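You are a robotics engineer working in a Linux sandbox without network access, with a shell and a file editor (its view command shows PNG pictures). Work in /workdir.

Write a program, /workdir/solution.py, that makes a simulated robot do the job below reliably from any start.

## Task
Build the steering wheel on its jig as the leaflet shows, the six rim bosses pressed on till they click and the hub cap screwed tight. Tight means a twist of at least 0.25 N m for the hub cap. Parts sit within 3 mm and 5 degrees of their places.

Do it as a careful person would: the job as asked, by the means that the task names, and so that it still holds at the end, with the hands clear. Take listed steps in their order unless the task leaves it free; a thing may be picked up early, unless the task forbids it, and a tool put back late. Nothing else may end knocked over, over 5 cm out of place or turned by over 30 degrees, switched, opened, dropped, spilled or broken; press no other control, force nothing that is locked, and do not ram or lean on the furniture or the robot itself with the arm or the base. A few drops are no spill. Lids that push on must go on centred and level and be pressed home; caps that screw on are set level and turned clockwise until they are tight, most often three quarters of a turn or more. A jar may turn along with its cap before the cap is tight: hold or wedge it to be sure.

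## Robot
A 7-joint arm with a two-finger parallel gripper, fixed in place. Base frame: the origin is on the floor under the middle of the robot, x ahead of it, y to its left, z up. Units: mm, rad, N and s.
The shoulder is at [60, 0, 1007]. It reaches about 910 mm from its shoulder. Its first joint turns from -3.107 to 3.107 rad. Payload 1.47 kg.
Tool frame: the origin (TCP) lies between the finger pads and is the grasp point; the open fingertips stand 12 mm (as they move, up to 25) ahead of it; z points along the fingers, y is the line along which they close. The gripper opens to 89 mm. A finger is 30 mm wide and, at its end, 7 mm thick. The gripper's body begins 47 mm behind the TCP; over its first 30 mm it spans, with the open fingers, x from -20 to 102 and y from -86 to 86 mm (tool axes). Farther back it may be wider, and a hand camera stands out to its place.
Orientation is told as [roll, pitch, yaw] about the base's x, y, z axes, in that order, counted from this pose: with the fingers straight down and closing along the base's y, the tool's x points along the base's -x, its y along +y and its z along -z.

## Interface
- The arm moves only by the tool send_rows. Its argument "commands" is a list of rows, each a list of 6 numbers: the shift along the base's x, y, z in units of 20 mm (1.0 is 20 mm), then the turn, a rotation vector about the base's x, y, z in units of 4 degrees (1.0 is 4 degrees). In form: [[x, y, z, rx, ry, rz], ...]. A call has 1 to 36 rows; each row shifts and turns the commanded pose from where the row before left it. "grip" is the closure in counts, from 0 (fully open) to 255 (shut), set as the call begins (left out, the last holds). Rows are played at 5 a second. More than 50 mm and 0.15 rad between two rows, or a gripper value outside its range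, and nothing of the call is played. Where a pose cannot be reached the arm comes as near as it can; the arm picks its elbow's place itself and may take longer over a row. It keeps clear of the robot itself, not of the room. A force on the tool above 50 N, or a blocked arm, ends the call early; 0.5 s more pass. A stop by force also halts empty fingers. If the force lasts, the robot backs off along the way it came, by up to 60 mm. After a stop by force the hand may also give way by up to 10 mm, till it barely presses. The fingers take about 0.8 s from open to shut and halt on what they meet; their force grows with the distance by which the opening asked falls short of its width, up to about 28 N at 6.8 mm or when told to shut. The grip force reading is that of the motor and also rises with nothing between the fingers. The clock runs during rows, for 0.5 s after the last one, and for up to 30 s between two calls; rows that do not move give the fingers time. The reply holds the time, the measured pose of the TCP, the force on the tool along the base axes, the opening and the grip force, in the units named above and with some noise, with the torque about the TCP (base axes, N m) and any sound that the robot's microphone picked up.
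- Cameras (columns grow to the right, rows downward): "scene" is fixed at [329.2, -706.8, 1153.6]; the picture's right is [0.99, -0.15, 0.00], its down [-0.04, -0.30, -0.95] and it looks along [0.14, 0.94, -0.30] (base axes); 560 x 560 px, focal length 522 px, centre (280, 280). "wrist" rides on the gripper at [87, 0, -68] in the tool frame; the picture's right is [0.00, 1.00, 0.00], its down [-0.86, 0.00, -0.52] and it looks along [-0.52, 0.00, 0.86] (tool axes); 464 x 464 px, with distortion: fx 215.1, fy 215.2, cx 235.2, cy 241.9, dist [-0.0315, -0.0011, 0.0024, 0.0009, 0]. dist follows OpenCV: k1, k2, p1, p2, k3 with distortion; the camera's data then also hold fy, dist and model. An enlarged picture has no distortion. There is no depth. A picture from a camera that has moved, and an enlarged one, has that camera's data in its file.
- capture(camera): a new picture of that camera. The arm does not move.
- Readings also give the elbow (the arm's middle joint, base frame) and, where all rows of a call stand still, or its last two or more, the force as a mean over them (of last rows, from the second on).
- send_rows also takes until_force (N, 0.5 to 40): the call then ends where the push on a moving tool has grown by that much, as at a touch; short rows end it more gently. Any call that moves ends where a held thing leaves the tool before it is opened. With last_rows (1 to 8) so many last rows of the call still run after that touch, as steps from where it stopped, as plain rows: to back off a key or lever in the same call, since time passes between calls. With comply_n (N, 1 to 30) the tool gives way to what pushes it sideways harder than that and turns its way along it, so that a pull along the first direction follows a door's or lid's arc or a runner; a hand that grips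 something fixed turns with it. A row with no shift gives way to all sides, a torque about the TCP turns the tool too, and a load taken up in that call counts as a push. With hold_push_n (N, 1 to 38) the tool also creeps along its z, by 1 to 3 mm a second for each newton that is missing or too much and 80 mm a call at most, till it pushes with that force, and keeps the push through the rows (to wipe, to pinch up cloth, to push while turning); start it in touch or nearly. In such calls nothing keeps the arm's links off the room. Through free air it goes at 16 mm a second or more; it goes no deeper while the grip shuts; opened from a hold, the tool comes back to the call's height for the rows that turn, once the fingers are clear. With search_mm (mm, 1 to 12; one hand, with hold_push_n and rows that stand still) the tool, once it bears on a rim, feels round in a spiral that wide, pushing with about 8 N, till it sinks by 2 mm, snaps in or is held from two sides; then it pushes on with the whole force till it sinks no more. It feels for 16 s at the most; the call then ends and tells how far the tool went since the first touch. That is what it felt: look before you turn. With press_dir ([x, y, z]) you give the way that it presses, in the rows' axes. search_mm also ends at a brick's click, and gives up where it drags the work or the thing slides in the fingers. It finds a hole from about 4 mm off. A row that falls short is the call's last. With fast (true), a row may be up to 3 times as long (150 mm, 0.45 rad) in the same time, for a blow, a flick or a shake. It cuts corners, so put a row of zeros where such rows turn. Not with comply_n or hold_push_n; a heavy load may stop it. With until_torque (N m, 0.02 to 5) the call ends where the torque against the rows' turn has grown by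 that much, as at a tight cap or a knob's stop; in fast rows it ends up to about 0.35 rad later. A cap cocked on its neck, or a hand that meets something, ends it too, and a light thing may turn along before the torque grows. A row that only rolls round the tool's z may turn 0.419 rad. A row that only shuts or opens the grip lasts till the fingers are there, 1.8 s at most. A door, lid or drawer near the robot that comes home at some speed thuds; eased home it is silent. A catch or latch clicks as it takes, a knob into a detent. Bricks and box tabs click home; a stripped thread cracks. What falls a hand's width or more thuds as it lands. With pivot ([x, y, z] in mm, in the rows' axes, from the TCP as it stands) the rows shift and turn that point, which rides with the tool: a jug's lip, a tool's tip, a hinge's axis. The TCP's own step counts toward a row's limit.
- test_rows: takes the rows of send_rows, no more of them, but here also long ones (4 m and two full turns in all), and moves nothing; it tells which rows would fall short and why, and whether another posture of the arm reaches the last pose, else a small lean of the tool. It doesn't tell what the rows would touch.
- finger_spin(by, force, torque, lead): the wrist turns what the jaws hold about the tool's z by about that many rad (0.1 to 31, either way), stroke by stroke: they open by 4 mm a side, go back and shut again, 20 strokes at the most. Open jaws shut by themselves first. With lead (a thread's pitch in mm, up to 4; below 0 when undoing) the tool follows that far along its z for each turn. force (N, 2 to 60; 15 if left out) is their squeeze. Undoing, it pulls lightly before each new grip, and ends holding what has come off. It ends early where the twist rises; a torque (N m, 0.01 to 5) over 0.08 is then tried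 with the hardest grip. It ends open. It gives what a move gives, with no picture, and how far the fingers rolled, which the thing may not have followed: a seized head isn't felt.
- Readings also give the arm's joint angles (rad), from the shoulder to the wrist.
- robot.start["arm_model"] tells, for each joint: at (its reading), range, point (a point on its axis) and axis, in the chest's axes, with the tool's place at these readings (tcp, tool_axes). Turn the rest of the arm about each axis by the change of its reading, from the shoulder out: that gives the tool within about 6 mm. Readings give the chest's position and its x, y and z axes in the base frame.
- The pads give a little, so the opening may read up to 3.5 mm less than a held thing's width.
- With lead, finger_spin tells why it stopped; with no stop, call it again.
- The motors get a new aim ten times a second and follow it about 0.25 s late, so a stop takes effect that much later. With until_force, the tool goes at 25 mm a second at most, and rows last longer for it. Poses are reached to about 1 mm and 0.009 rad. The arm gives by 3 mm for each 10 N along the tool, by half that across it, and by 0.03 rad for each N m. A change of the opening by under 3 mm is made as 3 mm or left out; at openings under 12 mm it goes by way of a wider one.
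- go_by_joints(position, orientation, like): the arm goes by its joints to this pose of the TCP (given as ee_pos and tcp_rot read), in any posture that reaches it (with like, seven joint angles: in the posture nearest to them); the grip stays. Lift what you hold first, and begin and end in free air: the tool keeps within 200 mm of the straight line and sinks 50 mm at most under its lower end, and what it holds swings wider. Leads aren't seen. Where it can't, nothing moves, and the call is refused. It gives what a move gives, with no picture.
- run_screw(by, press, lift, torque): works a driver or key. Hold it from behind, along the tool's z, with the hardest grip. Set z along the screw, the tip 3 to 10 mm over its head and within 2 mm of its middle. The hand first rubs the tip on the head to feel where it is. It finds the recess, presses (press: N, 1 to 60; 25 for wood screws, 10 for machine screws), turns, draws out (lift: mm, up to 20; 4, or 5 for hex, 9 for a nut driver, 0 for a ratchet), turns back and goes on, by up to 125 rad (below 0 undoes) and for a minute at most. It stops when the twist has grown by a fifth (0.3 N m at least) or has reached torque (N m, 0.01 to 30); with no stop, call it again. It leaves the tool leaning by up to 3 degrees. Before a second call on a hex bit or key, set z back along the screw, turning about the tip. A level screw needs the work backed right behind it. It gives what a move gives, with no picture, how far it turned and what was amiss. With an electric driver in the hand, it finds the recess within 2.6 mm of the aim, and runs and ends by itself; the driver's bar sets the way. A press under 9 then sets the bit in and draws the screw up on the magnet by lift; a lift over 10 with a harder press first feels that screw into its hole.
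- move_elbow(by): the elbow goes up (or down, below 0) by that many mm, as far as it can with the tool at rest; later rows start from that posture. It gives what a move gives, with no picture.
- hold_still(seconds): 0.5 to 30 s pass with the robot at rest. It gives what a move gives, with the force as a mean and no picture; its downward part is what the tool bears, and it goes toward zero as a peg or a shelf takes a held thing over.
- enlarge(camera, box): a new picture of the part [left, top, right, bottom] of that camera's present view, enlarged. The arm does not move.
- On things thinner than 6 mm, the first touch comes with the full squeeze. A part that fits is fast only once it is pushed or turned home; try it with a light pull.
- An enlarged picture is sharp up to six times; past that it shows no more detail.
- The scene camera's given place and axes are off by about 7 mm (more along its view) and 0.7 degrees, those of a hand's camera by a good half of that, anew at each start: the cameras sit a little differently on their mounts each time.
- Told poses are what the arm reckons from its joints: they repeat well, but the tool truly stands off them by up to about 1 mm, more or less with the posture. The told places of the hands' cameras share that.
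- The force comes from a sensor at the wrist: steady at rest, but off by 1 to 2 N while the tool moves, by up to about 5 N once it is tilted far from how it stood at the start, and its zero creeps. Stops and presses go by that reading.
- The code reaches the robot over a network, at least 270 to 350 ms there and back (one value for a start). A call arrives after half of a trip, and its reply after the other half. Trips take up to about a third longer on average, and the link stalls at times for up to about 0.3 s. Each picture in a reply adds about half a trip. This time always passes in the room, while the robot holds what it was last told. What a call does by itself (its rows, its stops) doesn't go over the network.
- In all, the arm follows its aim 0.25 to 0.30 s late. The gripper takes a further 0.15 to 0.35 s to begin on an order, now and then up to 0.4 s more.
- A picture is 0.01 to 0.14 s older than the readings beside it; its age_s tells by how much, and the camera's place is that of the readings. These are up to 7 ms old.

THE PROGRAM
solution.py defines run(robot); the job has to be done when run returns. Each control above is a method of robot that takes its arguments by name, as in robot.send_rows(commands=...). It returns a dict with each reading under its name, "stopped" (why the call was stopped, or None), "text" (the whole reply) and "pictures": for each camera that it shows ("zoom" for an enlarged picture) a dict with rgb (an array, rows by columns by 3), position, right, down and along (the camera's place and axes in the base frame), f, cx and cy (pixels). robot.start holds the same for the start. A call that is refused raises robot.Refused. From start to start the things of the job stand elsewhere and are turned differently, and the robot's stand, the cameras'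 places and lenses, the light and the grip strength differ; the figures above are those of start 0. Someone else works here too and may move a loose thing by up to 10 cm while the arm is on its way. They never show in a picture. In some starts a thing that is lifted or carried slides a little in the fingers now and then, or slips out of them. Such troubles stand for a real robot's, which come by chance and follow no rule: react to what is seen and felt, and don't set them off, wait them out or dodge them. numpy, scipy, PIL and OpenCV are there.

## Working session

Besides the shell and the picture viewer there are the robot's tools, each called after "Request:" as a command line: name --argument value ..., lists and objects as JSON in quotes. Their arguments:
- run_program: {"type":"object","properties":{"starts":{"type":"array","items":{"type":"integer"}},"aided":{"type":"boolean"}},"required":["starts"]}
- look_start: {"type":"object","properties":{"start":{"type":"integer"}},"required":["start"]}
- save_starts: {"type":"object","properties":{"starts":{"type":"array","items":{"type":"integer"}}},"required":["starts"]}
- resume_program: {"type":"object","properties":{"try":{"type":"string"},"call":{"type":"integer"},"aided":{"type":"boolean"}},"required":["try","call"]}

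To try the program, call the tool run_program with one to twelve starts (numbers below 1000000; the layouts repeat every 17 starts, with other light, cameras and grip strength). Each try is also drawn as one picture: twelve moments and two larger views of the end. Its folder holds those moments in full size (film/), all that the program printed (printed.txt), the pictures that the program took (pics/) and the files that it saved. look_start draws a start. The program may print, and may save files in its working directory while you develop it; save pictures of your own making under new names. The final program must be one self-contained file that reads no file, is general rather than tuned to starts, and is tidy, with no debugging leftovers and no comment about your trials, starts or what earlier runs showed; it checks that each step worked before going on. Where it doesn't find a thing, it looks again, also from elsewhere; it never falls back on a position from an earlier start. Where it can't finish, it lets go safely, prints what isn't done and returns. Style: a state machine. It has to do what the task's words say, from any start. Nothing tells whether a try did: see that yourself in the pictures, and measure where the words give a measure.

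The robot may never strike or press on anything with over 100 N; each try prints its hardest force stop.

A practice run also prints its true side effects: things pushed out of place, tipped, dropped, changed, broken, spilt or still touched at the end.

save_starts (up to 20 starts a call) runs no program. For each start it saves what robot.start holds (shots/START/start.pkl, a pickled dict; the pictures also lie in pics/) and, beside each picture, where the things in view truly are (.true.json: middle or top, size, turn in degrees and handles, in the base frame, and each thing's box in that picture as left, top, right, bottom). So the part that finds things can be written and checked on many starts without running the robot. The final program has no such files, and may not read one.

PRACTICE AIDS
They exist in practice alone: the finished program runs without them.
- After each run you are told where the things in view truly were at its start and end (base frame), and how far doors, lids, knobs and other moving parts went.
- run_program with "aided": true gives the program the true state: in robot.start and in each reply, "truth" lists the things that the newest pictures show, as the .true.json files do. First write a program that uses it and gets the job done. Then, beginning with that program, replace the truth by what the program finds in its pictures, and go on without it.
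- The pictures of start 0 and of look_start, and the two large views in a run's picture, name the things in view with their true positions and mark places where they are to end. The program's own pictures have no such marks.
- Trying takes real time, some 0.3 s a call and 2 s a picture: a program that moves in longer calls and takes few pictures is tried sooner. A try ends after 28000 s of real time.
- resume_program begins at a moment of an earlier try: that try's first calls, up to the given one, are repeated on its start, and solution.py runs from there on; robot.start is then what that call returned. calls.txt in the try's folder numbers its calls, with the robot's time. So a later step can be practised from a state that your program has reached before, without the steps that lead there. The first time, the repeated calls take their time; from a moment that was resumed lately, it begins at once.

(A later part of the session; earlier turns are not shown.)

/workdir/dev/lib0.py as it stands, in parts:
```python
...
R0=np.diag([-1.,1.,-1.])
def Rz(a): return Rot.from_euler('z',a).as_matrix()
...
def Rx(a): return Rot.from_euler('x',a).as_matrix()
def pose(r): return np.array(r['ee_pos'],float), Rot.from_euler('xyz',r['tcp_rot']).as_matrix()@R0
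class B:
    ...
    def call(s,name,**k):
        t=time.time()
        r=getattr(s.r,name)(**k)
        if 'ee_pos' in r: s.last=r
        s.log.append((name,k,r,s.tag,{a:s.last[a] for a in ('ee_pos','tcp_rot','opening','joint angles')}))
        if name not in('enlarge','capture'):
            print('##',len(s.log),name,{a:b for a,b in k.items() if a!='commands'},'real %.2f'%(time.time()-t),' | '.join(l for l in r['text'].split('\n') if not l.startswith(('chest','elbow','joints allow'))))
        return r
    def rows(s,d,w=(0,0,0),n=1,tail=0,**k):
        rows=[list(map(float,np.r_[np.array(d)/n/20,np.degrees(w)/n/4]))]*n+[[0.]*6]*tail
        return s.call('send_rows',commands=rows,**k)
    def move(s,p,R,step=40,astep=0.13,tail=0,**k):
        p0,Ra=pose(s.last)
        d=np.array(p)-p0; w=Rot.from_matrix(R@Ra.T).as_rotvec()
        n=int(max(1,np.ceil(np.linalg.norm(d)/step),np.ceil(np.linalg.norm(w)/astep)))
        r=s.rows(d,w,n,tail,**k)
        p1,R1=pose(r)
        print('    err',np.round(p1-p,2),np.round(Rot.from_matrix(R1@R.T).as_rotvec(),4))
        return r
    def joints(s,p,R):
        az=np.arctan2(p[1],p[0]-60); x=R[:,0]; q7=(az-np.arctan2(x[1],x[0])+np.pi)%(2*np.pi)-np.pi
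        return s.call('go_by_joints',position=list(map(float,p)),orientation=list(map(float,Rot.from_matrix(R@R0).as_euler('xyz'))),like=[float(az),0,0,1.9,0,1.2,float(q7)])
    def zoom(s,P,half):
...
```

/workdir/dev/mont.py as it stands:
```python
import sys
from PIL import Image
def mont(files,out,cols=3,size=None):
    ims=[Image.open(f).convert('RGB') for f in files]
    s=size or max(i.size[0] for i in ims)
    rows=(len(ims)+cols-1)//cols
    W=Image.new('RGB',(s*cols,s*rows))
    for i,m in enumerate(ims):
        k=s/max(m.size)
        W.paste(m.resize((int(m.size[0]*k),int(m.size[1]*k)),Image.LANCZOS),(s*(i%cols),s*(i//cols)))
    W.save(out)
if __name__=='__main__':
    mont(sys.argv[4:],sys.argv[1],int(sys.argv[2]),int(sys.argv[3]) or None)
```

Request:
run_program --starts '[0]'

```text
start 0: the program ran to its end; ended at 93 s after 82 calls; force stops 0; side effects: none; picture: runs/005_start0/film.png
truly, at the start (base frame, mm): wheel spoke middle [128.0, 434.0, 753.0], turned 108.0 degrees; wheel spoke middle [29.0, 527.0, 753.0], turned -134.0 degrees; wheel spoke middle [-30.0, 705.0, 753.0], turned -33.0 degrees; wheel spoke middle [232.0, 601.0, 753.0], turned -131.0 degrees; wheel spoke middle [174.0, 643.0, 753.0], turned -135.0 degrees; wheel spoke middle [76.0, 789.0, 753.0], turned -178.0 degrees; rim segment middle [582.0, -10.0, 750.0], turned -41.0 degrees; rim segment middle [549.0, 286.0, 750.0], turned 6.0 degrees; rim segment middle [497.0, 58.0, 750.0], turned 87.0 degrees; rim segment middle [574.0, 169.0, 750.0], turned 140.0 degrees; rim segment middle [773.0, 235.0, 750.0], turned -114.0 degrees; rim segment middle [719.0, -83.0, 750.0], turned 135.0 degrees; rim boss middle [596.0, 93.0, 746.0], turned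 96.0 degrees; rim boss middle [391.0, 97.0, 746.0], turned 121.0 degrees; rim boss middle [723.0, 115.0, 746.0], turned 141.0 degrees; rim boss middle [634.0, 247.0, 746.0], turned 88.0 degrees
truly, at the end (base frame, mm): wheel spoke middle [128.0, 434.0, 753.0], turned 108.0 degrees; wheel spoke middle [29.0, 527.0, 753.0], turned -134.0 degrees; wheel spoke middle [-30.0, 705.0, 753.0], turned -33.0 degrees; wheel spoke middle [232.0, 601.0, 753.0], turned -131.0 degrees; wheel spoke middle [174.0, 643.0, 753.0], turned -135.0 degrees; wheel spoke middle [76.0, 789.0, 753.0], turned -178.0 degrees; rim segment middle [582.0, -10.0, 750.0], turned -41.0 degrees; rim segment middle [549.0, 286.0, 750.0], turned 6.0 degrees; rim segment middle [497.0, 58.0, 750.0], turned 87.0 degrees; rim segment middle [574.0, 169.0, 750.0], turned 140.0 degrees; rim segment middle [773.0, 235.0, 750.0], turned -114.0 degrees; rim segment middle [719.0, -83.0, 750.0], turned 135.0 degrees; rim boss middle [596.0, 93.0, 746.0], turned 96.0 degrees; rim boss middle [391.0, 97.0, 746.0], turned 121.0 degrees; rim boss middle [723.0, 115.0, 746.0], turned 141.0 degrees; rim boss middle [634.0, 247.0, 746.0], turned 88.0 degrees
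.2, 902.0] | tcp_rot: [-0.003, 0.0, 1.248] | wrist_force: [0.2, 0.0, -0.2] | moment: [0.0, 0.02, -0.01] | opening: 88.8 | finger_force: 0.0 | joint angles: [0.798, 0.136, 0.134, 2.073, -0.026, 0.934, 2.84]
    err [-0.25  0.25  0.  ] [-0.001 -0.003 -0.001]
## 58 send_rows {} real 1.63 clock: 68.4 | ee_pos: [354.2, 337.8, 842.2] | tcp_rot: [0.0, 0.0, 2.297] | wrist_force: [0.1, 0.2, -0.5] | moment: [-0.03, 0.02, -0.01] | opening: 88.8 | finger_force: 0.1 | joint angles: [0.681, 0.117, 0.175, 2.295, -0.03, 0.731, 1.721]
    err [-0.07 -0.24  0.2 ] [0.    0.    0.001]
## 62 send_rows {} real 2.36 clock: 73.6 | ee_pos: [341.6, 353.3, 861.3] | tcp_rot: [0.0, 0.002, -2.241] | wrist_force: [-0.5, 0.0, -0.3] | moment: [0.0, -0.07, -0.01] | opening: 88.8 | finger_force: 0.0 | joint angles: [0.595, 0.091, 0.305, 2.265, -0.038, 0.787, 0.024]
    err [ 0.6  0.3 -0.7] [ 0.002 -0.001  0.001]
## 63 send_rows {} real 1.24 clock: 75.1 | ee_pos: [328.6, 314.7, 902.1] | tcp_rot: [0.003, 0.0, -1.894] | wrist_force: [0.2, 0.2, -0.5] | moment: [-0.02, 0.03, -0.01] | opening: 88.8 | finger_force: 0.1 | joint angles: [0.569, -0.106, 0.291, 2.353, 0.035, 0.89, -0.41]
    err [ 0.25 -0.35  0.1 ] [-0.001 -0.003 -0.002]
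## 67 send_rows {} real 1.78 clock: 79.4 | ee_pos: [327.9, 368.7, 841.1] | tcp_rot: [-0.002, 0.0, -0.838] | wrist_force: [0.0, -0.5, -0.3] | moment: [0.07, 0.0, -0.01] | opening: 88.8 | finger_force: 0.1 | joint angles: [0.6, 0.148, 0.346, 2.265, -0.075, 0.74, -1.306]
    err [ 0.17  0.74 -0.9 ] [-0.001  0.002  0.007]
## 71 send_rows {} real 1.52 clock: 83.5 | ee_pos: [379.7, 360.5, 902.2] | tcp_rot: [0.002, -0.002, 0.2] | wrist_force: [0.1, 0.2, -0.7] | moment: [-0.03, 0.02, -0.01] | opening: 88.8 | finger_force: 0.1 | joint angles: [0.463, 0.12, 0.393, 2.101, -0.058, 0.929, -2.454]
    err [-0.49 -0.52  0.2 ] [ 0.002 -0.002 -0.002]
## 75 send_rows {} real 1.08 clock: 86.7 | ee_pos: [323.6, 342.6, 842.1] | tcp_rot: [-0.004, 0.002, 0.552] | wrist_force: [0.3, 0.0, -0.5] | moment: [0.01, 0.05, -0.01] | opening: 88.8 | finger_force: 0.1 | joint angles: [0.473, 0.077, 0.443, 2.353, -0.054, 0.723, -2.737]
    err [-0.36  0.07  0.1 ] [-0.004 -0.     0.001]
## 79 send_rows {} real 1.74 clock: 91.0 | ee_pos: [376.4, 333.0, 902.7] | tcp_rot: [0.002, 0.0, -0.501] | wrist_force: [0.0, 0.2, -0.1] | moment: [-0.04, 0.0, -0.01] | opening: 88.8 | finger_force: 0.1 | joint angles: [0.445, 0.045, 0.368, 2.187, -0.019, 0.913, -1.815]
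    err [ 0.23 -0.95  0.7 ] [ 0.002 -0.001 -0.005]
```

```bash
cd /workdir; d=$(ls -d runs/* | tail -1); cut -c1-500 $d/printed.txt | sed 's/| moment.*opening/ op/; s/wrist_force/F/; s/send_rows//; s/real [0-9.]*//' | head -52
```

```text
## 1 go_by_joints {'position': [341.0, 353.0, 900.0], 'orientation': [0.0, 0.0, -2.2415926535897928], 'like': [0.8984783635610974, 0, 0, 1.9, 0, 1.2, -0.0015216364389027959]}  clock: 3.8 | ee_pos: [340.9, 353.3, 900.3] | tcp_rot: [0.002, 0.003, -2.241] | F: [0.2, 0.0, -0.5]  op: 88.8 | finger_force: 0.1 | joint angles: [0.723, 0.019, 0.178, 2.222, -0.007, 0.897, 0.003]
zero moves
## 2  {}  clock: 5.0 | ee_pos: [340.9, 353.2, 900.3] | tcp_rot: [0.002, 0.003, -2.243] | F: [0.3, 0.1, -0.6] | mean force: [0.2, 0.03, -0.58]  op: 88.8 | finger_force: 0.0 | joint angles: [0.723, 0.019, 0.178, 2.224, -0.007, 0.897, 0.005]
## 3  {}  clock: 6.1 | ee_pos: [340.9, 353.3, 900.3] | tcp_rot: [0.002, 0.003, -2.243] | F: [0.1, 0.0, -0.7] | mean force: [0.2, 0.04, -0.57]  op: 88.8 | finger_force: 0.1 | joint angles: [0.723, 0.019, 0.178, 2.224, -0.007, 0.897, 0.005]
tiny x
## 4  {}  clock: 7.2 | ee_pos: [340.9, 353.3, 900.3] | tcp_rot: [0.002, 0.003, -2.243] | F: [0.2, 0.1, -0.6]  op: 88.8 | finger_force: 0.0 | joint angles: [0.723, 0.019, 0.178, 2.224, -0.007, 0.897, 0.005]
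## 5  {}  clock: 8.3 | ee_pos: [341.9, 352.9, 900.2] | tcp_rot: [0.002, 0.003, -2.243] | F: [0.2, -0.2, -0.6]  op: 88.8 | finger_force: 0.1 | joint angles: [0.721, 0.021, 0.176, 2.222, -0.007, 0.897, 0.003]
## 6  {}  clock: 9.4 | ee_pos: [341.7, 353.0, 900.3] | tcp_rot: [0.002, 0.003, -2.243] | F: [0.3, -0.1, -0.7]  op: 88.8 | finger_force: 0.1 | joint angles: [0.721, 0.021, 0.178, 2.222, -0.007, 0.897, 0.003]
## 7  {}  clock: 10.5 | ee_pos: [341.7, 353.0, 900.3] | tcp_rot: [0.002, 0.003, -2.243] | F: [0.2, -0.2, -0.6]  op: 88.8 | finger_force: 0.0 | joint angles: [0.721, 0.021, 0.178, 2.222, -0.007, 0.897, 0.003]
## 8  {}  clock: 11.7 | ee_pos: [342.8, 352.7, 900.1] | tcp_rot: [0.002, 0.003, -2.243] | F: [0.1, 0.0, -0.3]  op: 88.8 | finger_force: 0.1 | joint angles: [0.721, 0.023, 0.176, 2.22, -0.007, 0.897, 0.002]
## 9  {}  clock: 12.8 | ee_pos: [342.9, 352.6, 900.2] | tcp_rot: [0.002, 0.003, -2.243] | F: [0.1, 0.0, -0.2]  op: 88.8 | finger_force: 0.0 | joint angles: [0.721, 0.023, 0.176, 2.22, -0.007, 0.897, 0.002]
tiny y
## 10  {}  clock: 13.9 | ee_pos: [342.9, 352.6, 900.2] | tcp_rot: [0.002, 0.003, -2.243] | F: [0.1, -0.2, -0.2]  op: 88.8 | finger_force: 0.0 | joint angles: [0.721, 0.023, 0.176, 2.22, -0.007, 0.897, 0.002]
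## 11  {}  clock: 15.0 | ee_pos: [342.7, 351.6, 900.0] | tcp_rot: [0.002, 0.003, -2.243] | F: [0.1, -0.1, -0.3]  op: 88.8 | finger_force: 0.0 | joint angles: [0.719, 0.019, 0.176, 2.224, -0.007, 0.897, 0.0]
## 12  {}  clock: 16.1 | ee_pos: [342.7, 351.7, 899.9] | tcp_rot: [0.002, 0.003, -2.243] | F: [0.1, -0.1, -0.2]  op: 88.8 | finger_force: 0.1 | joint angles: [0.719, 0.019, 0.176, 2.222, -0.007, 0.897, 0.0]
## 13  {}  clock: 17.2 | ee_pos: [342.5, 350.9, 900.1] | tcp_rot: [0.002, 0.003, -2.243] | F: [0.3, 0.0, -0.2]  op: 88.8 | finger_force: 0.1 | joint angles: [0.719, 0.016, 0.175, 2.225, -0.005, 0.895, -0.002]
z
## 14  {}  clock: 18.3 | ee_pos: [342.7, 350.9, 898.1] | tcp_rot: [0.002, 0.003, -2.243] | F: [-0.1, -0.2, -1.0]  op: 88.8 | finger_force: 0.1 | joint angles: [0.719, 0.021, 0.176, 2.229, -0.007, 0.89, 0.0]
## 15  {}  clock: 19.4 | ee_pos: [342.4, 350.9, 896.0] | tcp_rot: [0.002, 0.003, -2.243] | F: [0.4, 0.1, -0.7]  op: 88.8 | finger_force: 0.1 | joint angles: [0.719, 0.023, 0.176, 2.231, -0.007, 0.885, 0.0]
## 16  {}  clock: 20.6 | ee_pos: [342.5, 350.8, 894.1] | tcp_rot: [0.002, 0.003, -2.243] | F: [0.0, 0.1, -0.2]  op: 88.8 | finger_force: 0.1 | joint angles: [0.719, 0.026, 0.176, 2.234, -0.009, 0.878, 0.0]
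## 17  {}  clock: 21.7 | ee_pos: [342.5, 350.8, 891.9] | tcp_rot: [0.002, 0.003, -2.243] | F: [-0.3, 0.0, -0.3]  op: 88.8 | finger_force: 0.0 | joint angles: [0.719, 0.03, 0.176, 2.236, -0.009, 0.873, 0.002]
## 18  {}  clock: 23.0 | ee_pos: [342.4, 350.7, 881.8] | tcp_rot: [0.002, 0.003, -2.243] | F: [0.2, 0.2, -0.2]  op: 88.8 | finger_force: 0.0 | joint angles: [0.717, 0.045, 0.176, 2.25, -0.012, 0.843, 0.003]
## 19  {}  clock: 24.3 | ee_pos: [342.5, 350.9, 872.0] | tcp_rot: [0.002, 0.003, -2.243] | F: [-0.2, -0.2, 0.0]  op: 88.8 | finger_force: 0.1 | joint angles: [0.717, 0.063, 0.178, 2.262, -0.017, 0.815, 0.007]
## 20  {}  clock: 25.7 | ee_pos: [342.4, 350.8, 862.1] | tcp_rot: [0.002, 0.003, -2.243] | F: [0.3, -0.2, -0.5]  op: 88.8 | finger_force: 0.1 | joint angles: [0.717, 0.082, 0.178, 2.271, -0.023, 0.787, 0.01]
## 21  {}  clock: 27.0 | ee_pos: [342.6, 350.9, 852.0] | tcp_rot: [0.002, 0.003, -2.243] | F: [0.2, -0.1, -0.3]  op: 88.8 | finger_force: 0.0 | joint angles: [0.717, 0.101, 0.178, 2.281, -0.028, 0.757, 0.016]
## 22  {}  clock: 28.2 | ee_pos: [342.8, 351.3, 862.6] | tcp_rot: [0.002, 0.005, -2.243] | F: [-0.2, 0.2, -0.7]  op: 88.8 | finger_force: 0.0 | joint angles: [0.716, 0.082, 0.18, 2.271, -0.023, 0.787, 0.012]
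## 23  {}  clock: 29.5 | ee_pos: [342.7, 350.9, 872.4] | tcp_rot: [0.002, 0.003, -2.243] | F: [0.1, 0.2, -0.8]  op: 88.8 | finger_force: 0.0 | joint angles: [0.714, 0.063, 0.182, 2.262, -0.017, 0.815, 0.009]
## 24  {}  clock: 30.9 | ee_pos: [342.4, 350.8, 882.7] | tcp_rot: [0.002, 0.003, -2.243] | F: [0.2, -0.4, -0.6]  op: 88.8 | finger_force: 0.1 | joint angles: [0.712, 0.044, 0.182, 2.25, -0.012, 0.845, 0.003]
## 25  {}  clock: 32.2 | ee_pos: [342.5, 351.0, 892.5] | tcp_rot: [0.002, 0.003, -2.243] | F: [0.5, -0.2, -0.7]  op: 88.8 | finger_force: 0.1 | joint angles: [0.712, 0.028, 0.183, 2.238, -0.009, 0.873, 0.002]
yaw
## 26  {}  clock: 33.3 | ee_pos: [342.4, 350.8, 892.1] | tcp_rot: [0.002, 0.003, -2.243] | F: [0.4, -0.3, -0.6]  op: 88.8 | finger_force: 0.3 | joint angles: [0.712, 0.028, 0.183, 2.238, -0.009, 0.873, 0.002]
## 27  {}  clock: 34.5 | ee_pos: [342.4, 350.8, 892.2] | tcp_rot: [0.002, 0.004, -2.234] | F: [0.2, -0.3, -0.6]  op: 88.8 | finger_force: 0.0 | joint angles: [0.712, 0.028, 0.183, 2.238, -0.009, 0.873, -0.009]
## 28  {}  clock: 35.6 | ee_pos: [342.4, 350.8, 892.2] | tcp_rot: [0.002, 0.004, -2.234] | F: [0.3, -0.3, -0.6]  op: 88.8 | finger_force: 0.0 | joint angles: [0.712, 0.028, 0.183, 2.238, -0.009, 0.873, -0.007]
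## 29  {}  clock: 36.7 | ee_pos: [342.4, 350.8, 892.2] | tcp_rot: [0.002, 0.003, -2.225] | F: [0.2, -0.1, -0.5]  op: 88.8 | finger_force: 0.0 | joint angles: [0.712, 0.028, 0.183, 2.238, -0.009, 0.873, -0.016]
## 30  {'grip': 50}  clock: 38.2 | ee_pos: [342.4, 350.8, 892.2] | tcp_rot: [0.002, 0.003, -2.225] | F: [0.1, -0.2, -0.5] | mean force: [0.18, -0.15, -0.54]  op: 72.0 | finger_force: 0.0 | joint angles: [0.712, 0.028, 0.183, 2.238, -0.009, 0.873, -0.016]
## 32  {'grip': 100}  clock: 40.4 | ee_pos: [342.4, 350.8, 892.2] | tcp_rot: [0.002, 0.003, -2.225] | F: [0.2, -0.1, -0.8] | mean force: [0.17, -0.19, -0.58]  op: 54.0 | finger_force: 0.0 | joint angles: [0.712, 0.028, 0.183, 2.238, -0.009, 0.873, -0.016]
## 34  {'grip': 150}  clock: 42.5 | ee_pos: [342.4, 350.8, 892.2] | tcp_rot: [0.002, 0.003, -2.225] | F: [0.1, -0.2, -0.7] | mean force: [0.14, -0.2, -0.59]  op: 36.8 | finger_force: 0.0 | joint angles: [0.712, 0.028, 0.183, 2.238, -0.009, 0.873, -0.016]
## 36  {'grip': 200}  clock: 44.7 | ee_pos: [342.4, 350.8, 892.2] | tcp_rot: [0.002, 0.003, -2.225] | F: [0.1, -0.2, -0.6] | mean force: [0.12, -0.21, -0.61]  op: 18.8 | finger_force: 0.0 | joint angles: [0.712, 0.028, 0.183, 2.238, -0.009, 0.873, -0.016]
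## 38  {'grip': 255}  clock: 47.1 | ee_pos: [342.4, 350.8, 892.2] | tcp_rot: [0.002, 0.003, -2.225] | F: [0.1, -0.3, -0.6] | mean force: [0.11, -0.19, -0.64]  op: 0.0 | finger_force: 22.7 | joint angles: [0.712, 0.028, 0.183, 2.238, -0.009, 0.873, -0.016]
## 40  {'grip': 0}  clock: 49.9 | ee_pos: [342.4, 350.8, 892.2] | tcp_rot: [0.002, 0.003, -2.225] | F: [0.1, -0.2, -0.7] | mean force: [0.13, -0.17, -0.64]  op: 88.8 | finger_force: 0.0 | joint angles: [0.712, 0.028, 0.183, 2.238, -0.009, 0.873, -0.016]
## 42  {}  clock: 51.7 | ee_pos: [354.4, 369.0, 841.4] | tcp_rot: [-0.002, -0.002, -2.238] | F: [0.4, -0.1, -0.9]  op: 88.8 | finger_force: 0.0 | joint angles: [0.717, 0.188, 0.183, 2.203, -0.047, 0.756, 0.028]
    err [ 0.97  0.33 -0.6 ] [-0.     0.003  0.004]
## 46  {}  clock: 56.0 | ee_pos: [300.1, 359.0, 902.0] | tcp_rot: [0.004, 0.0, 2.99] | F: [0.4, 0.1, -0.8]  op: 88.8 | finger_force: 0.0 | joint angles: [0.784, -0.042, 0.197, 2.283, 0.009, 0.902, 1.127]
    err [-1.33  0.13  0.  ] [-0.004  0.001 -0.004]
## 50  {}  clock: 60.3 | ee_pos: [349.4, 334.8, 842.1] | tcp_rot: [-0.002, 0.0, 1.946] | F: [0.4, 0.1, -0.3]  op: 88.8 | finger_force: 0.1 | joint angles: [0.721, 0.099, 0.138, 2.318, -0.021, 0.726, 2.068]
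    err [1.05 0.4  0.1 ] [ 0.001 -0.002 -0.001]
## 54  {}  clock: 64.1 | ee_pos: [353.4, 391.2, 902.0] | tcp_rot: [-0.003, 0.0, 1.248] | F: [0.2, 0.0, -0.2]  op: 88.8 | finger_force: 0.0 | joint angles: [0.798, 0.136, 0.134, 2.073, -0.026, 0.934, 2.84]
    err [-0.25  0.25  0.  ] [-0.001 -0.003 -0.001]
## 58  {}  clock: 68.4 | ee_pos: [354.2, 337.8, 842.2] | tcp_rot: [0.0, 0.0, 2.297] | F: [0.1, 0.2, -0.5]  op: 88.8 | finger_force: 0.1 | joint angles: [0.681, 0.117, 0.175, 2.295, -0.03, 0.731, 1.721]
    err [-0.07 -0.24  0.2 ] [0.    0.    0.001]
## 62  {}  clock: 73.6 | ee_pos: [341.6, 353.3, 861.3] | tcp_rot: [0.0, 0.002, -2.241] | F: [-0.5, 0.0, -0.3]  op: 88.8 | finger_force: 0.0 | joint angles: [0.595, 0.091, 0.305, 2.265, -0.038, 0.787, 0.024]
    err [ 0.6  0.3 -0.7] [ 0.002 -0.001  0.001]
```

```bash
cd /workdir; f=($(ls runs/005_start0/pics/*_zoom.png)); echo ${#f[@]}; python3 dev/mont.py /tmp/a.png 3 500 ${f[0]} ${f[3]} ${f[4]} ${f[6]} ${f[7]} ${f[8]} ${f[9]} ${f[10]} ${f[11]}
```

```text
36
```

View /tmp/a.png

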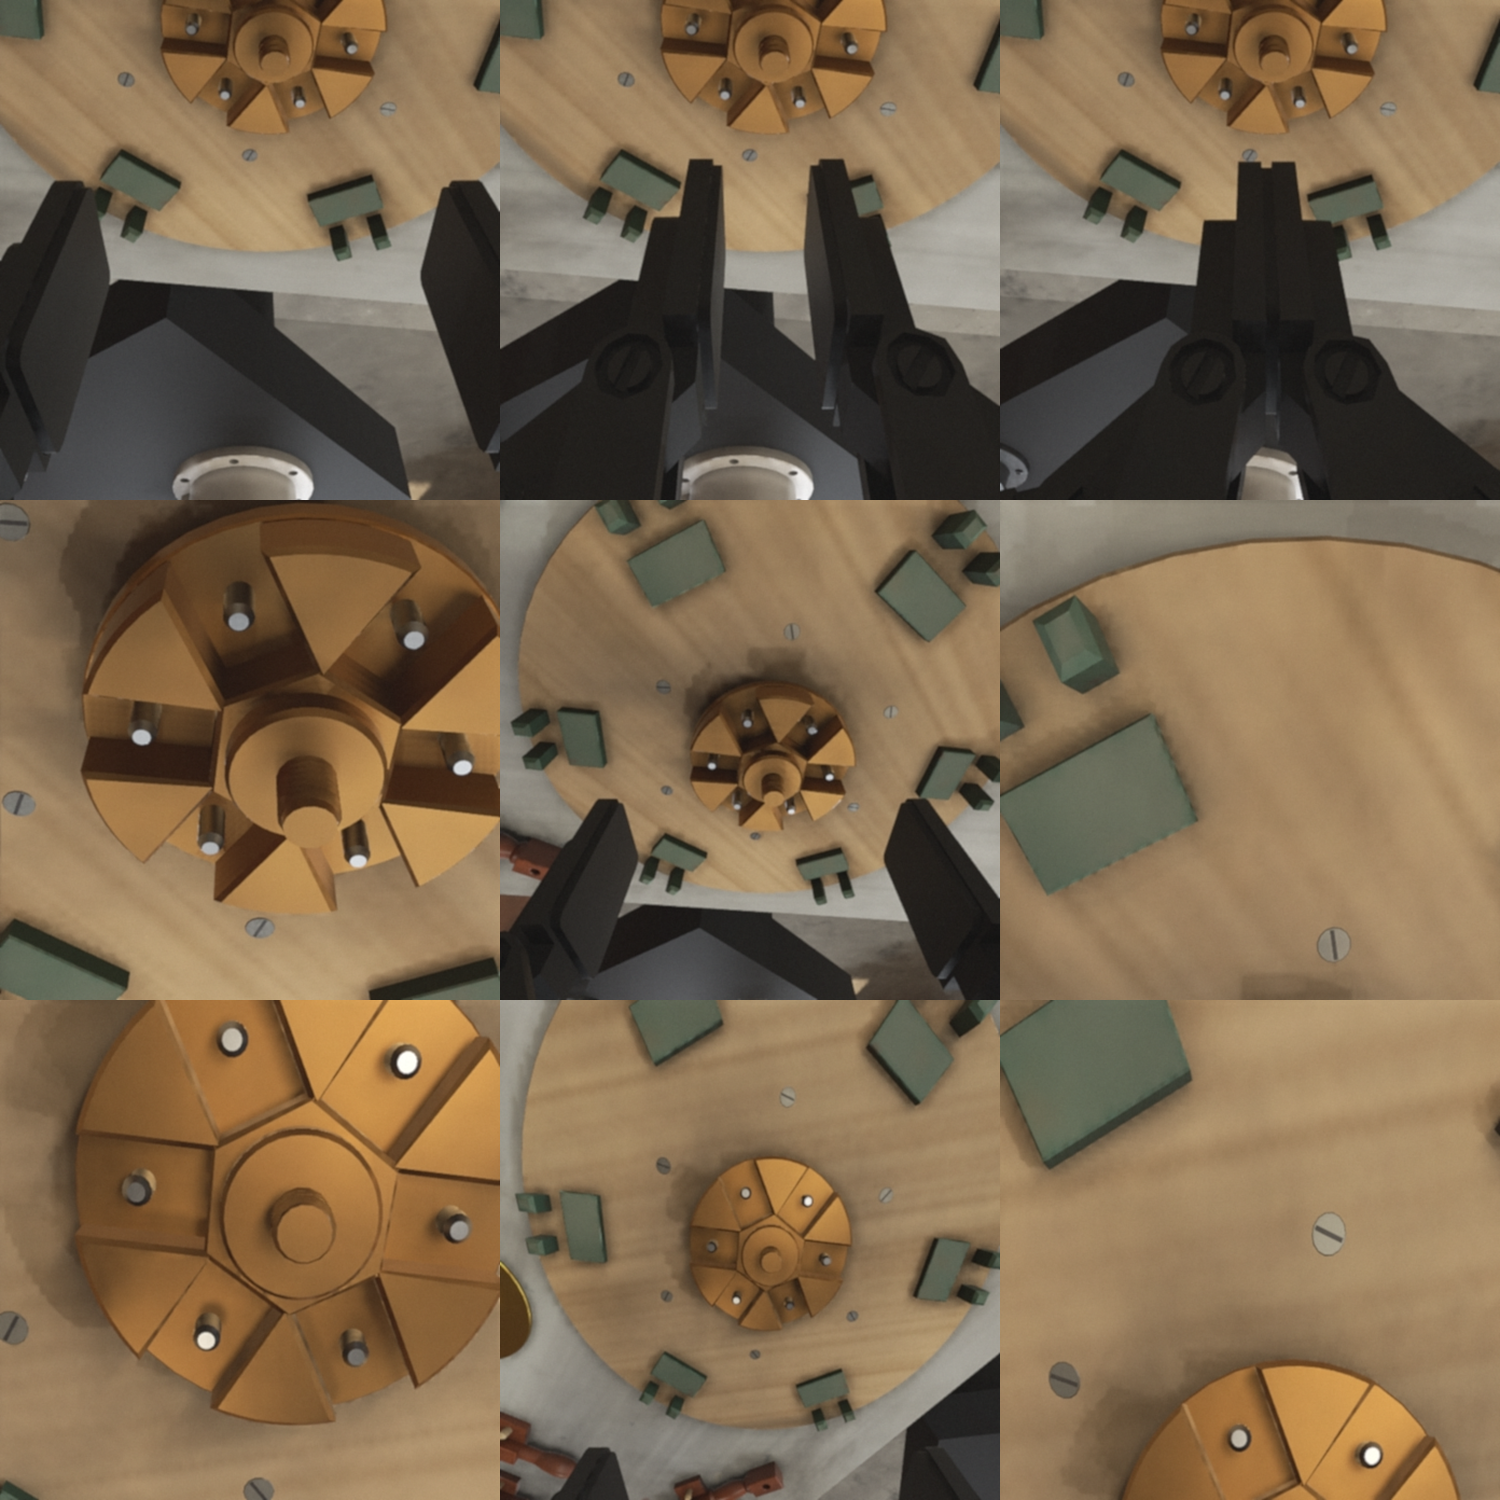

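```bash
cd /workdir; cat dev/lib0.py > solution.py; cat >> solution.py <<'EOF'
def scene_zoom(b,P,half):
    c=b.r.start['pictures']['scene']
    d=np.array(P)-c['position']; z=d@c['along']
    u=c['cx']+c['f']*d@c['right']/z; v=c['cy']+c['f']*d@c['down']/z; h=max(47,c['f']*half/z)
    u=np.clip(u,h,560-h); v=np.clip(v,h,560-h)
    b.call('enlarge',camera='scene',box=[int(u-h),int(v-h),int(u-h)+int(2*h),int(v-h)+int(2*h)])
def orbit(b,S,tag,half,yaws,h1=45):
    b.tag=tag
    az=np.arctan2(S[1],S[0]-60)
    b.move(pose(b.last)[0]*[1,1,0]+[0,0,900],pose(b.last)[1])
    b.joints(S+[0,0,130],Rz(az+np.pi+np.radians(yaws[0]))@R0)
    for k,a in enumerate(yaws):
        R=Rz(az+np.pi+np.radians(a))@R0
        b.move(S+R@[0,0,0]+[0,0,h1],R); b.zoom(S,half)
        b.move(S+R@[-45,0,0]+[0,0,h1+20],R); b.zoom(S,half)
def run(robot):
    b=B(robot)
    c=robot.start['pictures']['scene']
    d=c['along']+c['right']*(211-280)/c['f']+c['down']*(281-280)/c['f']
    C=c['position']+d*(742-c['position'][2])/d[2]
    print(C)
    orbit(b,np.array([128,434,753.]),'spoke',80,[-140,-80,-20,27,75,117,150])
    orbit(b,np.array([497,58,750.]),'seg',60,[-140,-95,-50,-5,40,85,130])
    orbit(b,np.array([391,97,746.]),'boss',18,[-120,-40,40,120])
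    orbit(b,C+[0,0,12],'cap',48,[-150,-90,90,150],h1=60)
    # undersides
    for tag,S,yaw,g in (('boss_u',np.array([391,97,746.]),np.pi,130),('seg_u',np.array([497,58,750.]),np.radians(177),110),('spoke_u',np.array([128,434,753.])+Rz(np.radians(108))@[-20,0,0],np.radians(-72),140),('cap_u',C,np.pi,100)):
        b.tag=tag
        b.move(pose(b.last)[0]*[1,1,0]+[0,0,900],pose(b.last)[1],grip=g)
        R=Rz(yaw)@R0
        b.joints(S+[0,0,130],R)
        z=768 if tag!='cap_u' else 772
        b.move([S[0],S[1],800],R)
        b.move([S[0],S[1],z],R,step=5,until_force=6)
        b.rows([0,0,0],grip=255)
        b.zoom(S,{'boss_u':25,'seg_u':60,'spoke_u':80,'cap_u':45}[tag])
        b.move([S[0],S[1],900],R)
        b.zoom([S[0],S[1],880],{'boss_u':25,'seg_u':60,'spoke_u':80,'cap_u':45}[tag])
        P=np.array([430,-200,1000.])
        b.joints(P,Rz(np.pi)@R0)
        scene_zoom(b,P-[0,0,20],50)
        b.move(P,Rx(-1.3)@Rz(np.pi)@R0)
        scene_zoom(b,P-[0,20,0],50 if tag!='spoke_u' else 85)
        b.move(P,Rz(np.pi)@R0)
        b.joints([S[0],S[1],900],R)
        b.move([S[0],S[1],790],R)
        b.move([S[0],S[1],z-3],R,step=5,until_force=4)
        b.rows([0,0,0],grip=g)
    pickle.dump(b.log,open('log.pkl','wb'))
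EOF
```

```text
(no output)
```

Request:
run_program --starts '[0]'

```text
start 0: the program ran to its end; ended at 267 s after 164 calls; force stops 0; side effects: wheel cap is still touched; picture: runs/006_start0/film.png
truly, at the start (base frame, mm): wheel spoke middle [128.0, 434.0, 753.0], turned 108.0 degrees; wheel spoke middle [29.0, 527.0, 753.0], turned -134.0 degrees; wheel spoke middle [-30.0, 705.0, 753.0], turned -33.0 degrees; wheel spoke middle [232.0, 601.0, 753.0], turned -131.0 degrees; wheel spoke middle [174.0, 643.0, 753.0], turned -135.0 degrees; wheel spoke middle [76.0, 789.0, 753.0], turned -178.0 degrees; rim segment middle [582.0, -10.0, 750.0], turned -41.0 degrees; rim segment middle [549.0, 286.0, 750.0], turned 6.0 degrees; rim segment middle [497.0, 58.0, 750.0], turned 87.0 degrees; rim segment middle [574.0, 169.0, 750.0], turned 140.0 degrees; rim segment middle [773.0, 235.0, 750.0], turned -114.0 degrees; rim segment middle [719.0, -83.0, 750.0], turned 135.0 degrees; rim boss middle [596.0, 93.0, 746.0], turned 96.0 degrees; rim boss middle [391.0, 97.0, 746.0], turned 121.0 degrees; rim boss middle [723.0, 115.0, 746.0], turned 141.0 degrees; rim boss middle [634.0, 247.0, 746.0], turned 88.0 degrees
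truly, at the end (base frame, mm): wheel spoke middle [125.0, 434.0, 753.0], turned 110.0 degrees; wheel spoke middle [29.0, 527.0, 753.0], turned -134.0 degrees; wheel spoke middle [-30.0, 705.0, 753.0], turned -33.0 degrees; wheel spoke middle [232.0, 601.0, 753.0], turned -131.0 degrees; wheel spoke middle [174.0, 643.0, 753.0], turned -135.0 degrees; wheel spoke middle [76.0, 789.0, 753.0], turned -178.0 degrees; rim segment middle [582.0, -10.0, 750.0], turned -41.0 degrees; rim segment middle [549.0, 286.0, 750.0], turned 6.0 degrees; rim segment middle [496.0, 54.0, 750.0], turned 88.0 degrees; rim segment middle [574.0, 169.0, 750.0], turned 140.0 degrees; rim segment middle [773.0, 235.0, 750.0], turned -114.0 degrees; rim segment middle [719.0, -83.0, 750.0], turned 135.0 degrees; rim boss middle [596.0, 93.0, 746.0], turned 96.0 degrees; rim boss middle [391.0, 97.0, 746.0], turned 121.0 degrees; rim boss middle [723.0, 115.0, 746.0], turned 141.0 degrees; rim boss middle [634.0, 247.0, 746.0], turned 88.0 degrees
# 156 go_by_joints {'position': [430.0, -200.0, 1000.0], 'orientation': [0.0, 0.0, 3.141592653589793], 'like': [-0.4955516734858285, 0, 0, 1.9, 0, 1.2, -0.4955516734858283]} real 2.35 clock: 248.7 | ee_pos: [429.7, -199.6, 999.3] | tcp_rot: [-0.002, 0.004, -3.14] | wrist_force: [0.4, 0.2, -0.6] | moment: [-0.03, 0.07, 0.0] | opening: 0.0 | finger_force: 20.4 | joint angles: [-0.459, -0.187, -0.035, 2.147, -0.003, 1.178, -0.496]
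## 158 send_rows {} real 2.64 clock: 252.4 | ee_pos: [430.7, -199.6, 1001.1] | tcp_rot: [1.3, 0.0, 3.137] | wrist_force: [1.0, 1.1, -0.9] | moment: [-0.15, 0.03, -0.14] | opening: 0.0 | finger_force: 20.5 | joint angles: [-0.508, -0.131, 0.564, 2.464, -1.286, 1.374, 0.759]
    err [0.7 0.4 1.1] [-0.     0.    -0.005]
## 160 send_rows {} real 2.65 clock: 256.0 | ee_pos: [429.2, -199.5, 999.9] | tcp_rot: [0.0, 0.007, 3.14] | wrist_force: [0.1, 0.2, -0.9] | moment: [-0.03, 0.03, -0.01] | opening: 0.0 | finger_force: 20.5 | joint angles: [-0.471, -0.19, -0.024, 2.152, -0.002, 1.175, -0.492]
    err [-0.8  0.5 -0.1] [-0.    -0.007 -0.002]
## 161 go_by_joints {'position': [341.0833708966354, 602.4262043791132, 900.0], 'orientation': [0.0, 0.0, 3.141592653589793], 'like': [1.1342357671955952, 0, 0, 1.9, 0, 1.2, 1.1342357671955954]} real 3.00 clock: 259.7 | ee_pos: [341.5, 602.5, 899.7] | tcp_rot: [-0.003, 0.001, -3.138] | wrist_force: [0.4, 0.3, -0.5] | moment: [-0.04, 0.07, 0.0] | opening: 0.0 | finger_force: 20.4 | joint angles: [1.126, 0.756, 0.014, 1.147, -0.012, 1.236, 1.136]
## 162 send_rows {} real 2.00 clock: 262.1 | ee_pos: [339.5, 603.3, 790.4] | tcp_rot: [0.003, 0.0, 3.136] | wrist_force: [0.2, 0.0, -0.4] | moment: [-0.01, 0.02, -0.01] | opening: 0.0 | finger_force: 20.8 | joint angles: [1.127, 0.874, 0.016, 1.258, -0.016, 1.011, 1.15]
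    err [-1.58  0.87  0.4 ] [-0.003  0.    -0.006]
## 163 send_rows {'until_force': 4} real 2.18 clock: 264.8 | ee_pos: [342.0, 601.5, 769.0] | tcp_rot: [0.003, 0.0, -3.138] | wrist_force: [0.3, -0.1, -0.5] | moment: [0.02, 0.06, -0.01] | opening: 0.0 | finger_force: 20.7 | joint angles: [1.121, 0.906, 0.017, 1.269, -0.017, 0.97, 1.138]
    err [ 0.92 -0.93  0.  ] [-0.003 -0.     0.004]
## 164 send_rows {'grip': 100} real 1.94 clock: 266.7 | ee_pos: [341.8, 602.2, 770.1] | tcp_rot: [0.002, 0.0, -3.138] | wrist_force: [0.0, 1.2, 0.6] | mean force: [0.15, 0.66, -0.08] | moment: [-0.04, 0.09, -0.03] | opening: 54.0 | finger_force: 0.0 | joint angles: [1.122, 0.906, 0.017, 1.265, -0.017, 0.972, 1.14]
```

```bash
cd /workdir; d=$(ls -d runs/* | tail -1); head -1 $d/printed.txt; cut -c1-700 $d/printed.txt | sed 's/| moment.*opening/ op/; s/wrist_force/F/; s/send_rows//; s/real [0-9.]*//; s/| joint angles.*\]//' | grep -E "grip|until|stop|short|sound|heard" | cut -c1-330; ls $d/pics | wc -l
```

```text
[341.083 602.426 742.   ]
## 89  {}  clock: 128.9 | ee_pos: [325.3, 609.6, 821.4] | tcp_rot: [0.003, -0.005, 0.73] | F: [-0.1, 0.2, -0.6]  op: 88.8 | finger_force: 0.0  | out of reach, approached as far as the arm can: row 17 (row 17: joint 7 at its end (1 is at the shoulder); short by 2.0 mm and 0.122 rad)
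## 91  {}  clock: 131.4 | ee_pos: [324.4, 610.4, 821.2] | tcp_rot: [0.003, -0.005, 0.73] | F: [0.1, 0.2, -0.9]  op: 88.8 | finger_force: 0.0  | out of reach, approached as far as the arm can: row 1 (row 1: joint 7 at its end (1 is at the shoulder); short by 7.0 mm and 0.122 rad)
## 93  {}  clock: 133.0 | ee_pos: [324.7, 610.3, 821.3] | tcp_rot: [0.003, -0.005, 0.728] | F: [0.2, 0.1, -0.9]  op: 88.8 | finger_force: 0.1  | out of reach, approached as far as the arm can: row 1 (row 1: joint 7 at its end (1 is at the shoulder); short by 20.0 mm and 0.122 rad)
## 95  {}  clock: 134.6 | ee_pos: [325.7, 610.4, 821.3] | tcp_rot: [0.003, -0.007, 0.728] | F: [0.0, 0.2, -1.0]  op: 88.8 | finger_force: 0.1  | out of reach, approached as far as the arm can: row 1 (row 1: joint 7 at its end (1 is at the shoulder); short by 28.0 mm and 0.052 rad)
## 97  {'grip': 130}  clock: 136.8 | ee_pos: [323.6, 611.0, 840.9] | tcp_rot: [0.0, -0.005, 0.737] | F: [0.3, 0.1, -0.6]  op: 44.0 | finger_force: 0.0  | out of reach, approached as far as the arm can: row 1 (row 1: joint 7 at its end (1 is at the shoulder); short by 20.0 mm and 0.0 rad)
## 100  {'until_force': 6}  clock: 144.6 | ee_pos: [390.9, 97.0, 767.9] | tcp_rot: [0.0, -0.002, 3.14] | F: [0.1, 0.2, -0.2]  op: 44.0 | finger_force: 0.1 
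## 101  {'grip': 255}  clock: 146.7 | ee_pos: [390.7, 97.0, 767.8] | tcp_rot: [0.0, 0.0, 3.14] | F: [-0.1, 0.0, -0.1] | mean force: [-0.06, 0.08, -0.1]  op: 26.7 | finger_force: 27.9 
## 112  {'until_force': 4}  clock: 166.1 | ee_pos: [391.1, 97.8, 767.4] | tcp_rot: [0.0, 0.002, -3.134] | F: [0.2, -0.1, -0.2]  op: 26.7 | finger_force: 27.8  | stopped in row 6: the force on the tool changed by as much as was asked; the commanded pose now lies on the row's line, as far along as the tool got
## 113  {'grip': 130}  clock: 167.8 | ee_pos: [390.8, 97.2, 767.2] | tcp_rot: [0.0, 0.002, -3.134] | F: [0.1, -0.1, -0.6] | mean force: [0.08, -0.05, -0.61]  op: 44.0 | finger_force: 0.1 
## 114  {'grip': 110}  clock: 169.6 | ee_pos: [390.6, 96.9, 900.2] | tcp_rot: [0.0, 0.002, -3.134] | F: [0.0, 0.0, -0.8]  op: 50.8 | finger_force: 0.0 
## 117  {'until_force': 6}  clock: 174.9 | ee_pos: [496.9, 58.4, 768.8] | tcp_rot: [0.0, 0.0, 3.091] | F: [0.2, -0.1, -0.6]  op: 50.8 | finger_force: 0.0 
## 118  {'grip': 255}  clock: 177.2 | ee_pos: [496.8, 58.4, 768.9] | tcp_rot: [0.0, 0.002, 3.091] | F: [0.3, -0.1, -0.7] | mean force: [0.31, -0.07, -0.63]  op: 29.3 | finger_force: 27.6 
## 129  {'until_force': 4}  clock: 196.4 | ee_pos: [496.5, 58.3, 768.8] | tcp_rot: [0.0, -0.002, 3.098] | F: [-0.1, 0.3, -0.4]  op: 29.3 | finger_force: 27.6  | stopped in row 6: the force on the tool changed by as much as was asked; the commanded pose now lies on the row's line, as far along as the tool got
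## 130  {'grip': 110}  clock: 198.1 | ee_pos: [496.6, 58.2, 768.8] | tcp_rot: [0.0, -0.002, 3.098] | F: [0.0, 0.2, -0.6] | mean force: [-0.07, 0.25, -0.58]  op: 50.4 | finger_force: 0.0 
## 131  {'grip': 140}  clock: 199.8 | ee_pos: [496.3, 58.3, 899.8] | tcp_rot: [-0.002, -0.002, 3.098] | F: [-0.6, 0.4, -1.0]  op: 40.5 | finger_force: 0.0 
## 134  {'until_force': 6}  clock: 207.6 | ee_pos: [135.1, 415.1, 771.7] | tcp_rot: [0.0, 0.002, -1.258] | F: [0.5, -0.3, 0.2]  op: 40.5 | finger_force: 0.1  | stopped in row 7: the force on the tool changed by as much as was asked; the commanded pose now lies on the row's line, as far along as the tool got
## 135  {'grip': 255}  clock: 209.6 | ee_pos: [135.0, 415.2, 771.9] | tcp_rot: [0.0, 0.002, -1.258] | F: [-0.2, 0.3, 0.1] | mean force: [0.04, 0.05, -0.04]  op: 17.6 | finger_force: 27.7 
## 146  {'until_force': 4}  clock: 231.1 | ee_pos: [133.7, 415.3, 771.3] | tcp_rot: [0.0, 0.002, -1.255] | F: [0.5, 0.5, -0.2]  op: 17.2 | finger_force: 27.3  | stopped in row 6: the force on the tool changed by as much as was asked; the commanded pose now lies on the row's line, as far along as the tool got
## 147  {'grip': 140}  clock: 232.6 | ee_pos: [133.7, 415.3, 771.3] | tcp_rot: [0.0, 0.002, -1.255] | F: [0.6, 0.2, -0.5] | mean force: [0.55, 0.17, -0.55]  op: 40.0 | finger_force: 0.0 
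## 148  {'grip': 100}  clock: 234.3 | ee_pos: [134.3, 414.5, 900.7] | tcp_rot: [0.0, 0.004, -1.255] | F: [0.4, 0.0, -0.7]  op: 54.0 | finger_force: 0.0 
## 151  {'until_force': 6}  clock: 240.9 | ee_pos: [341.3, 603.2, 784.2] | tcp_rot: [0.0, -0.004, -3.138] | F: [0.0, 1.3, -0.3]  op: 54.0 | finger_force: 0.1  | stopped in row 6: the force on the tool changed by as much as was asked; the commanded pose now lies on the row's line, as far along as the tool got
## 152  {'grip': 255}  clock: 242.8 | ee_pos: [341.5, 602.7, 784.7] | tcp_rot: [0.002, 0.005, 3.135] | F: [0.5, -0.3, -0.5] | mean force: [0.15, 0.17, -0.45]  op: 0.0 | finger_force: 20.9 
## 163  {'until_force': 4}  clock: 264.8 | ee_pos: [342.0, 601.5, 769.0] | tcp_rot: [0.003, 0.0, -3.138] | F: [0.3, -0.1, -0.5]  op: 0.0 | finger_force: 20.7 
## 164  {'grip': 100}  clock: 266.7 | ee_pos: [341.8, 602.2, 770.1] | tcp_rot: [0.002, 0.0, -3.138] | F: [0.0, 1.2, 0.6] | mean force: [0.15, 0.66, -0.08]  op: 54.0 | finger_force: 0.0 
124
```

```bash
cd /workdir; cat > dev/data.py <<'EOF'
import pickle, numpy as np
from PIL import Image
def load(run):
    L=pickle.load(open(f'/workdir/runs/{run}/log.pkl','rb'))
    out=[]
    for name,k,r,tag,st in L:
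        for c,p in r.get('pictures',{}).items():
            out.append(dict(p,tag=tag,cam=k.get('camera'),state=st))
    return out
def mont(ims,out,cols=3,s=None):
    ims=[Image.fromarray(i) for i in ims]
    s=s or max(i.size[0] for i in ims)
    rows=(len(ims)+cols-1)//cols
    W=Image.new('RGB',(s*cols,s*rows))
    for i,m in enumerate(ims):
        k=s/max(m.size)
        W.paste(m.resize((int(m.size[0]*k),int(m.size[1]*k)),Image.LANCZOS),(s*(i%cols),s*(i//cols)))
    W.save(out)
EOF
cd dev; python3 -c "
from data import *
D=load('006_start0')
mont([p['rgb'] for p in D if p['tag'].endswith('_u')],'/tmp/a.png',4,420)
"
```

```text
(no output)
```

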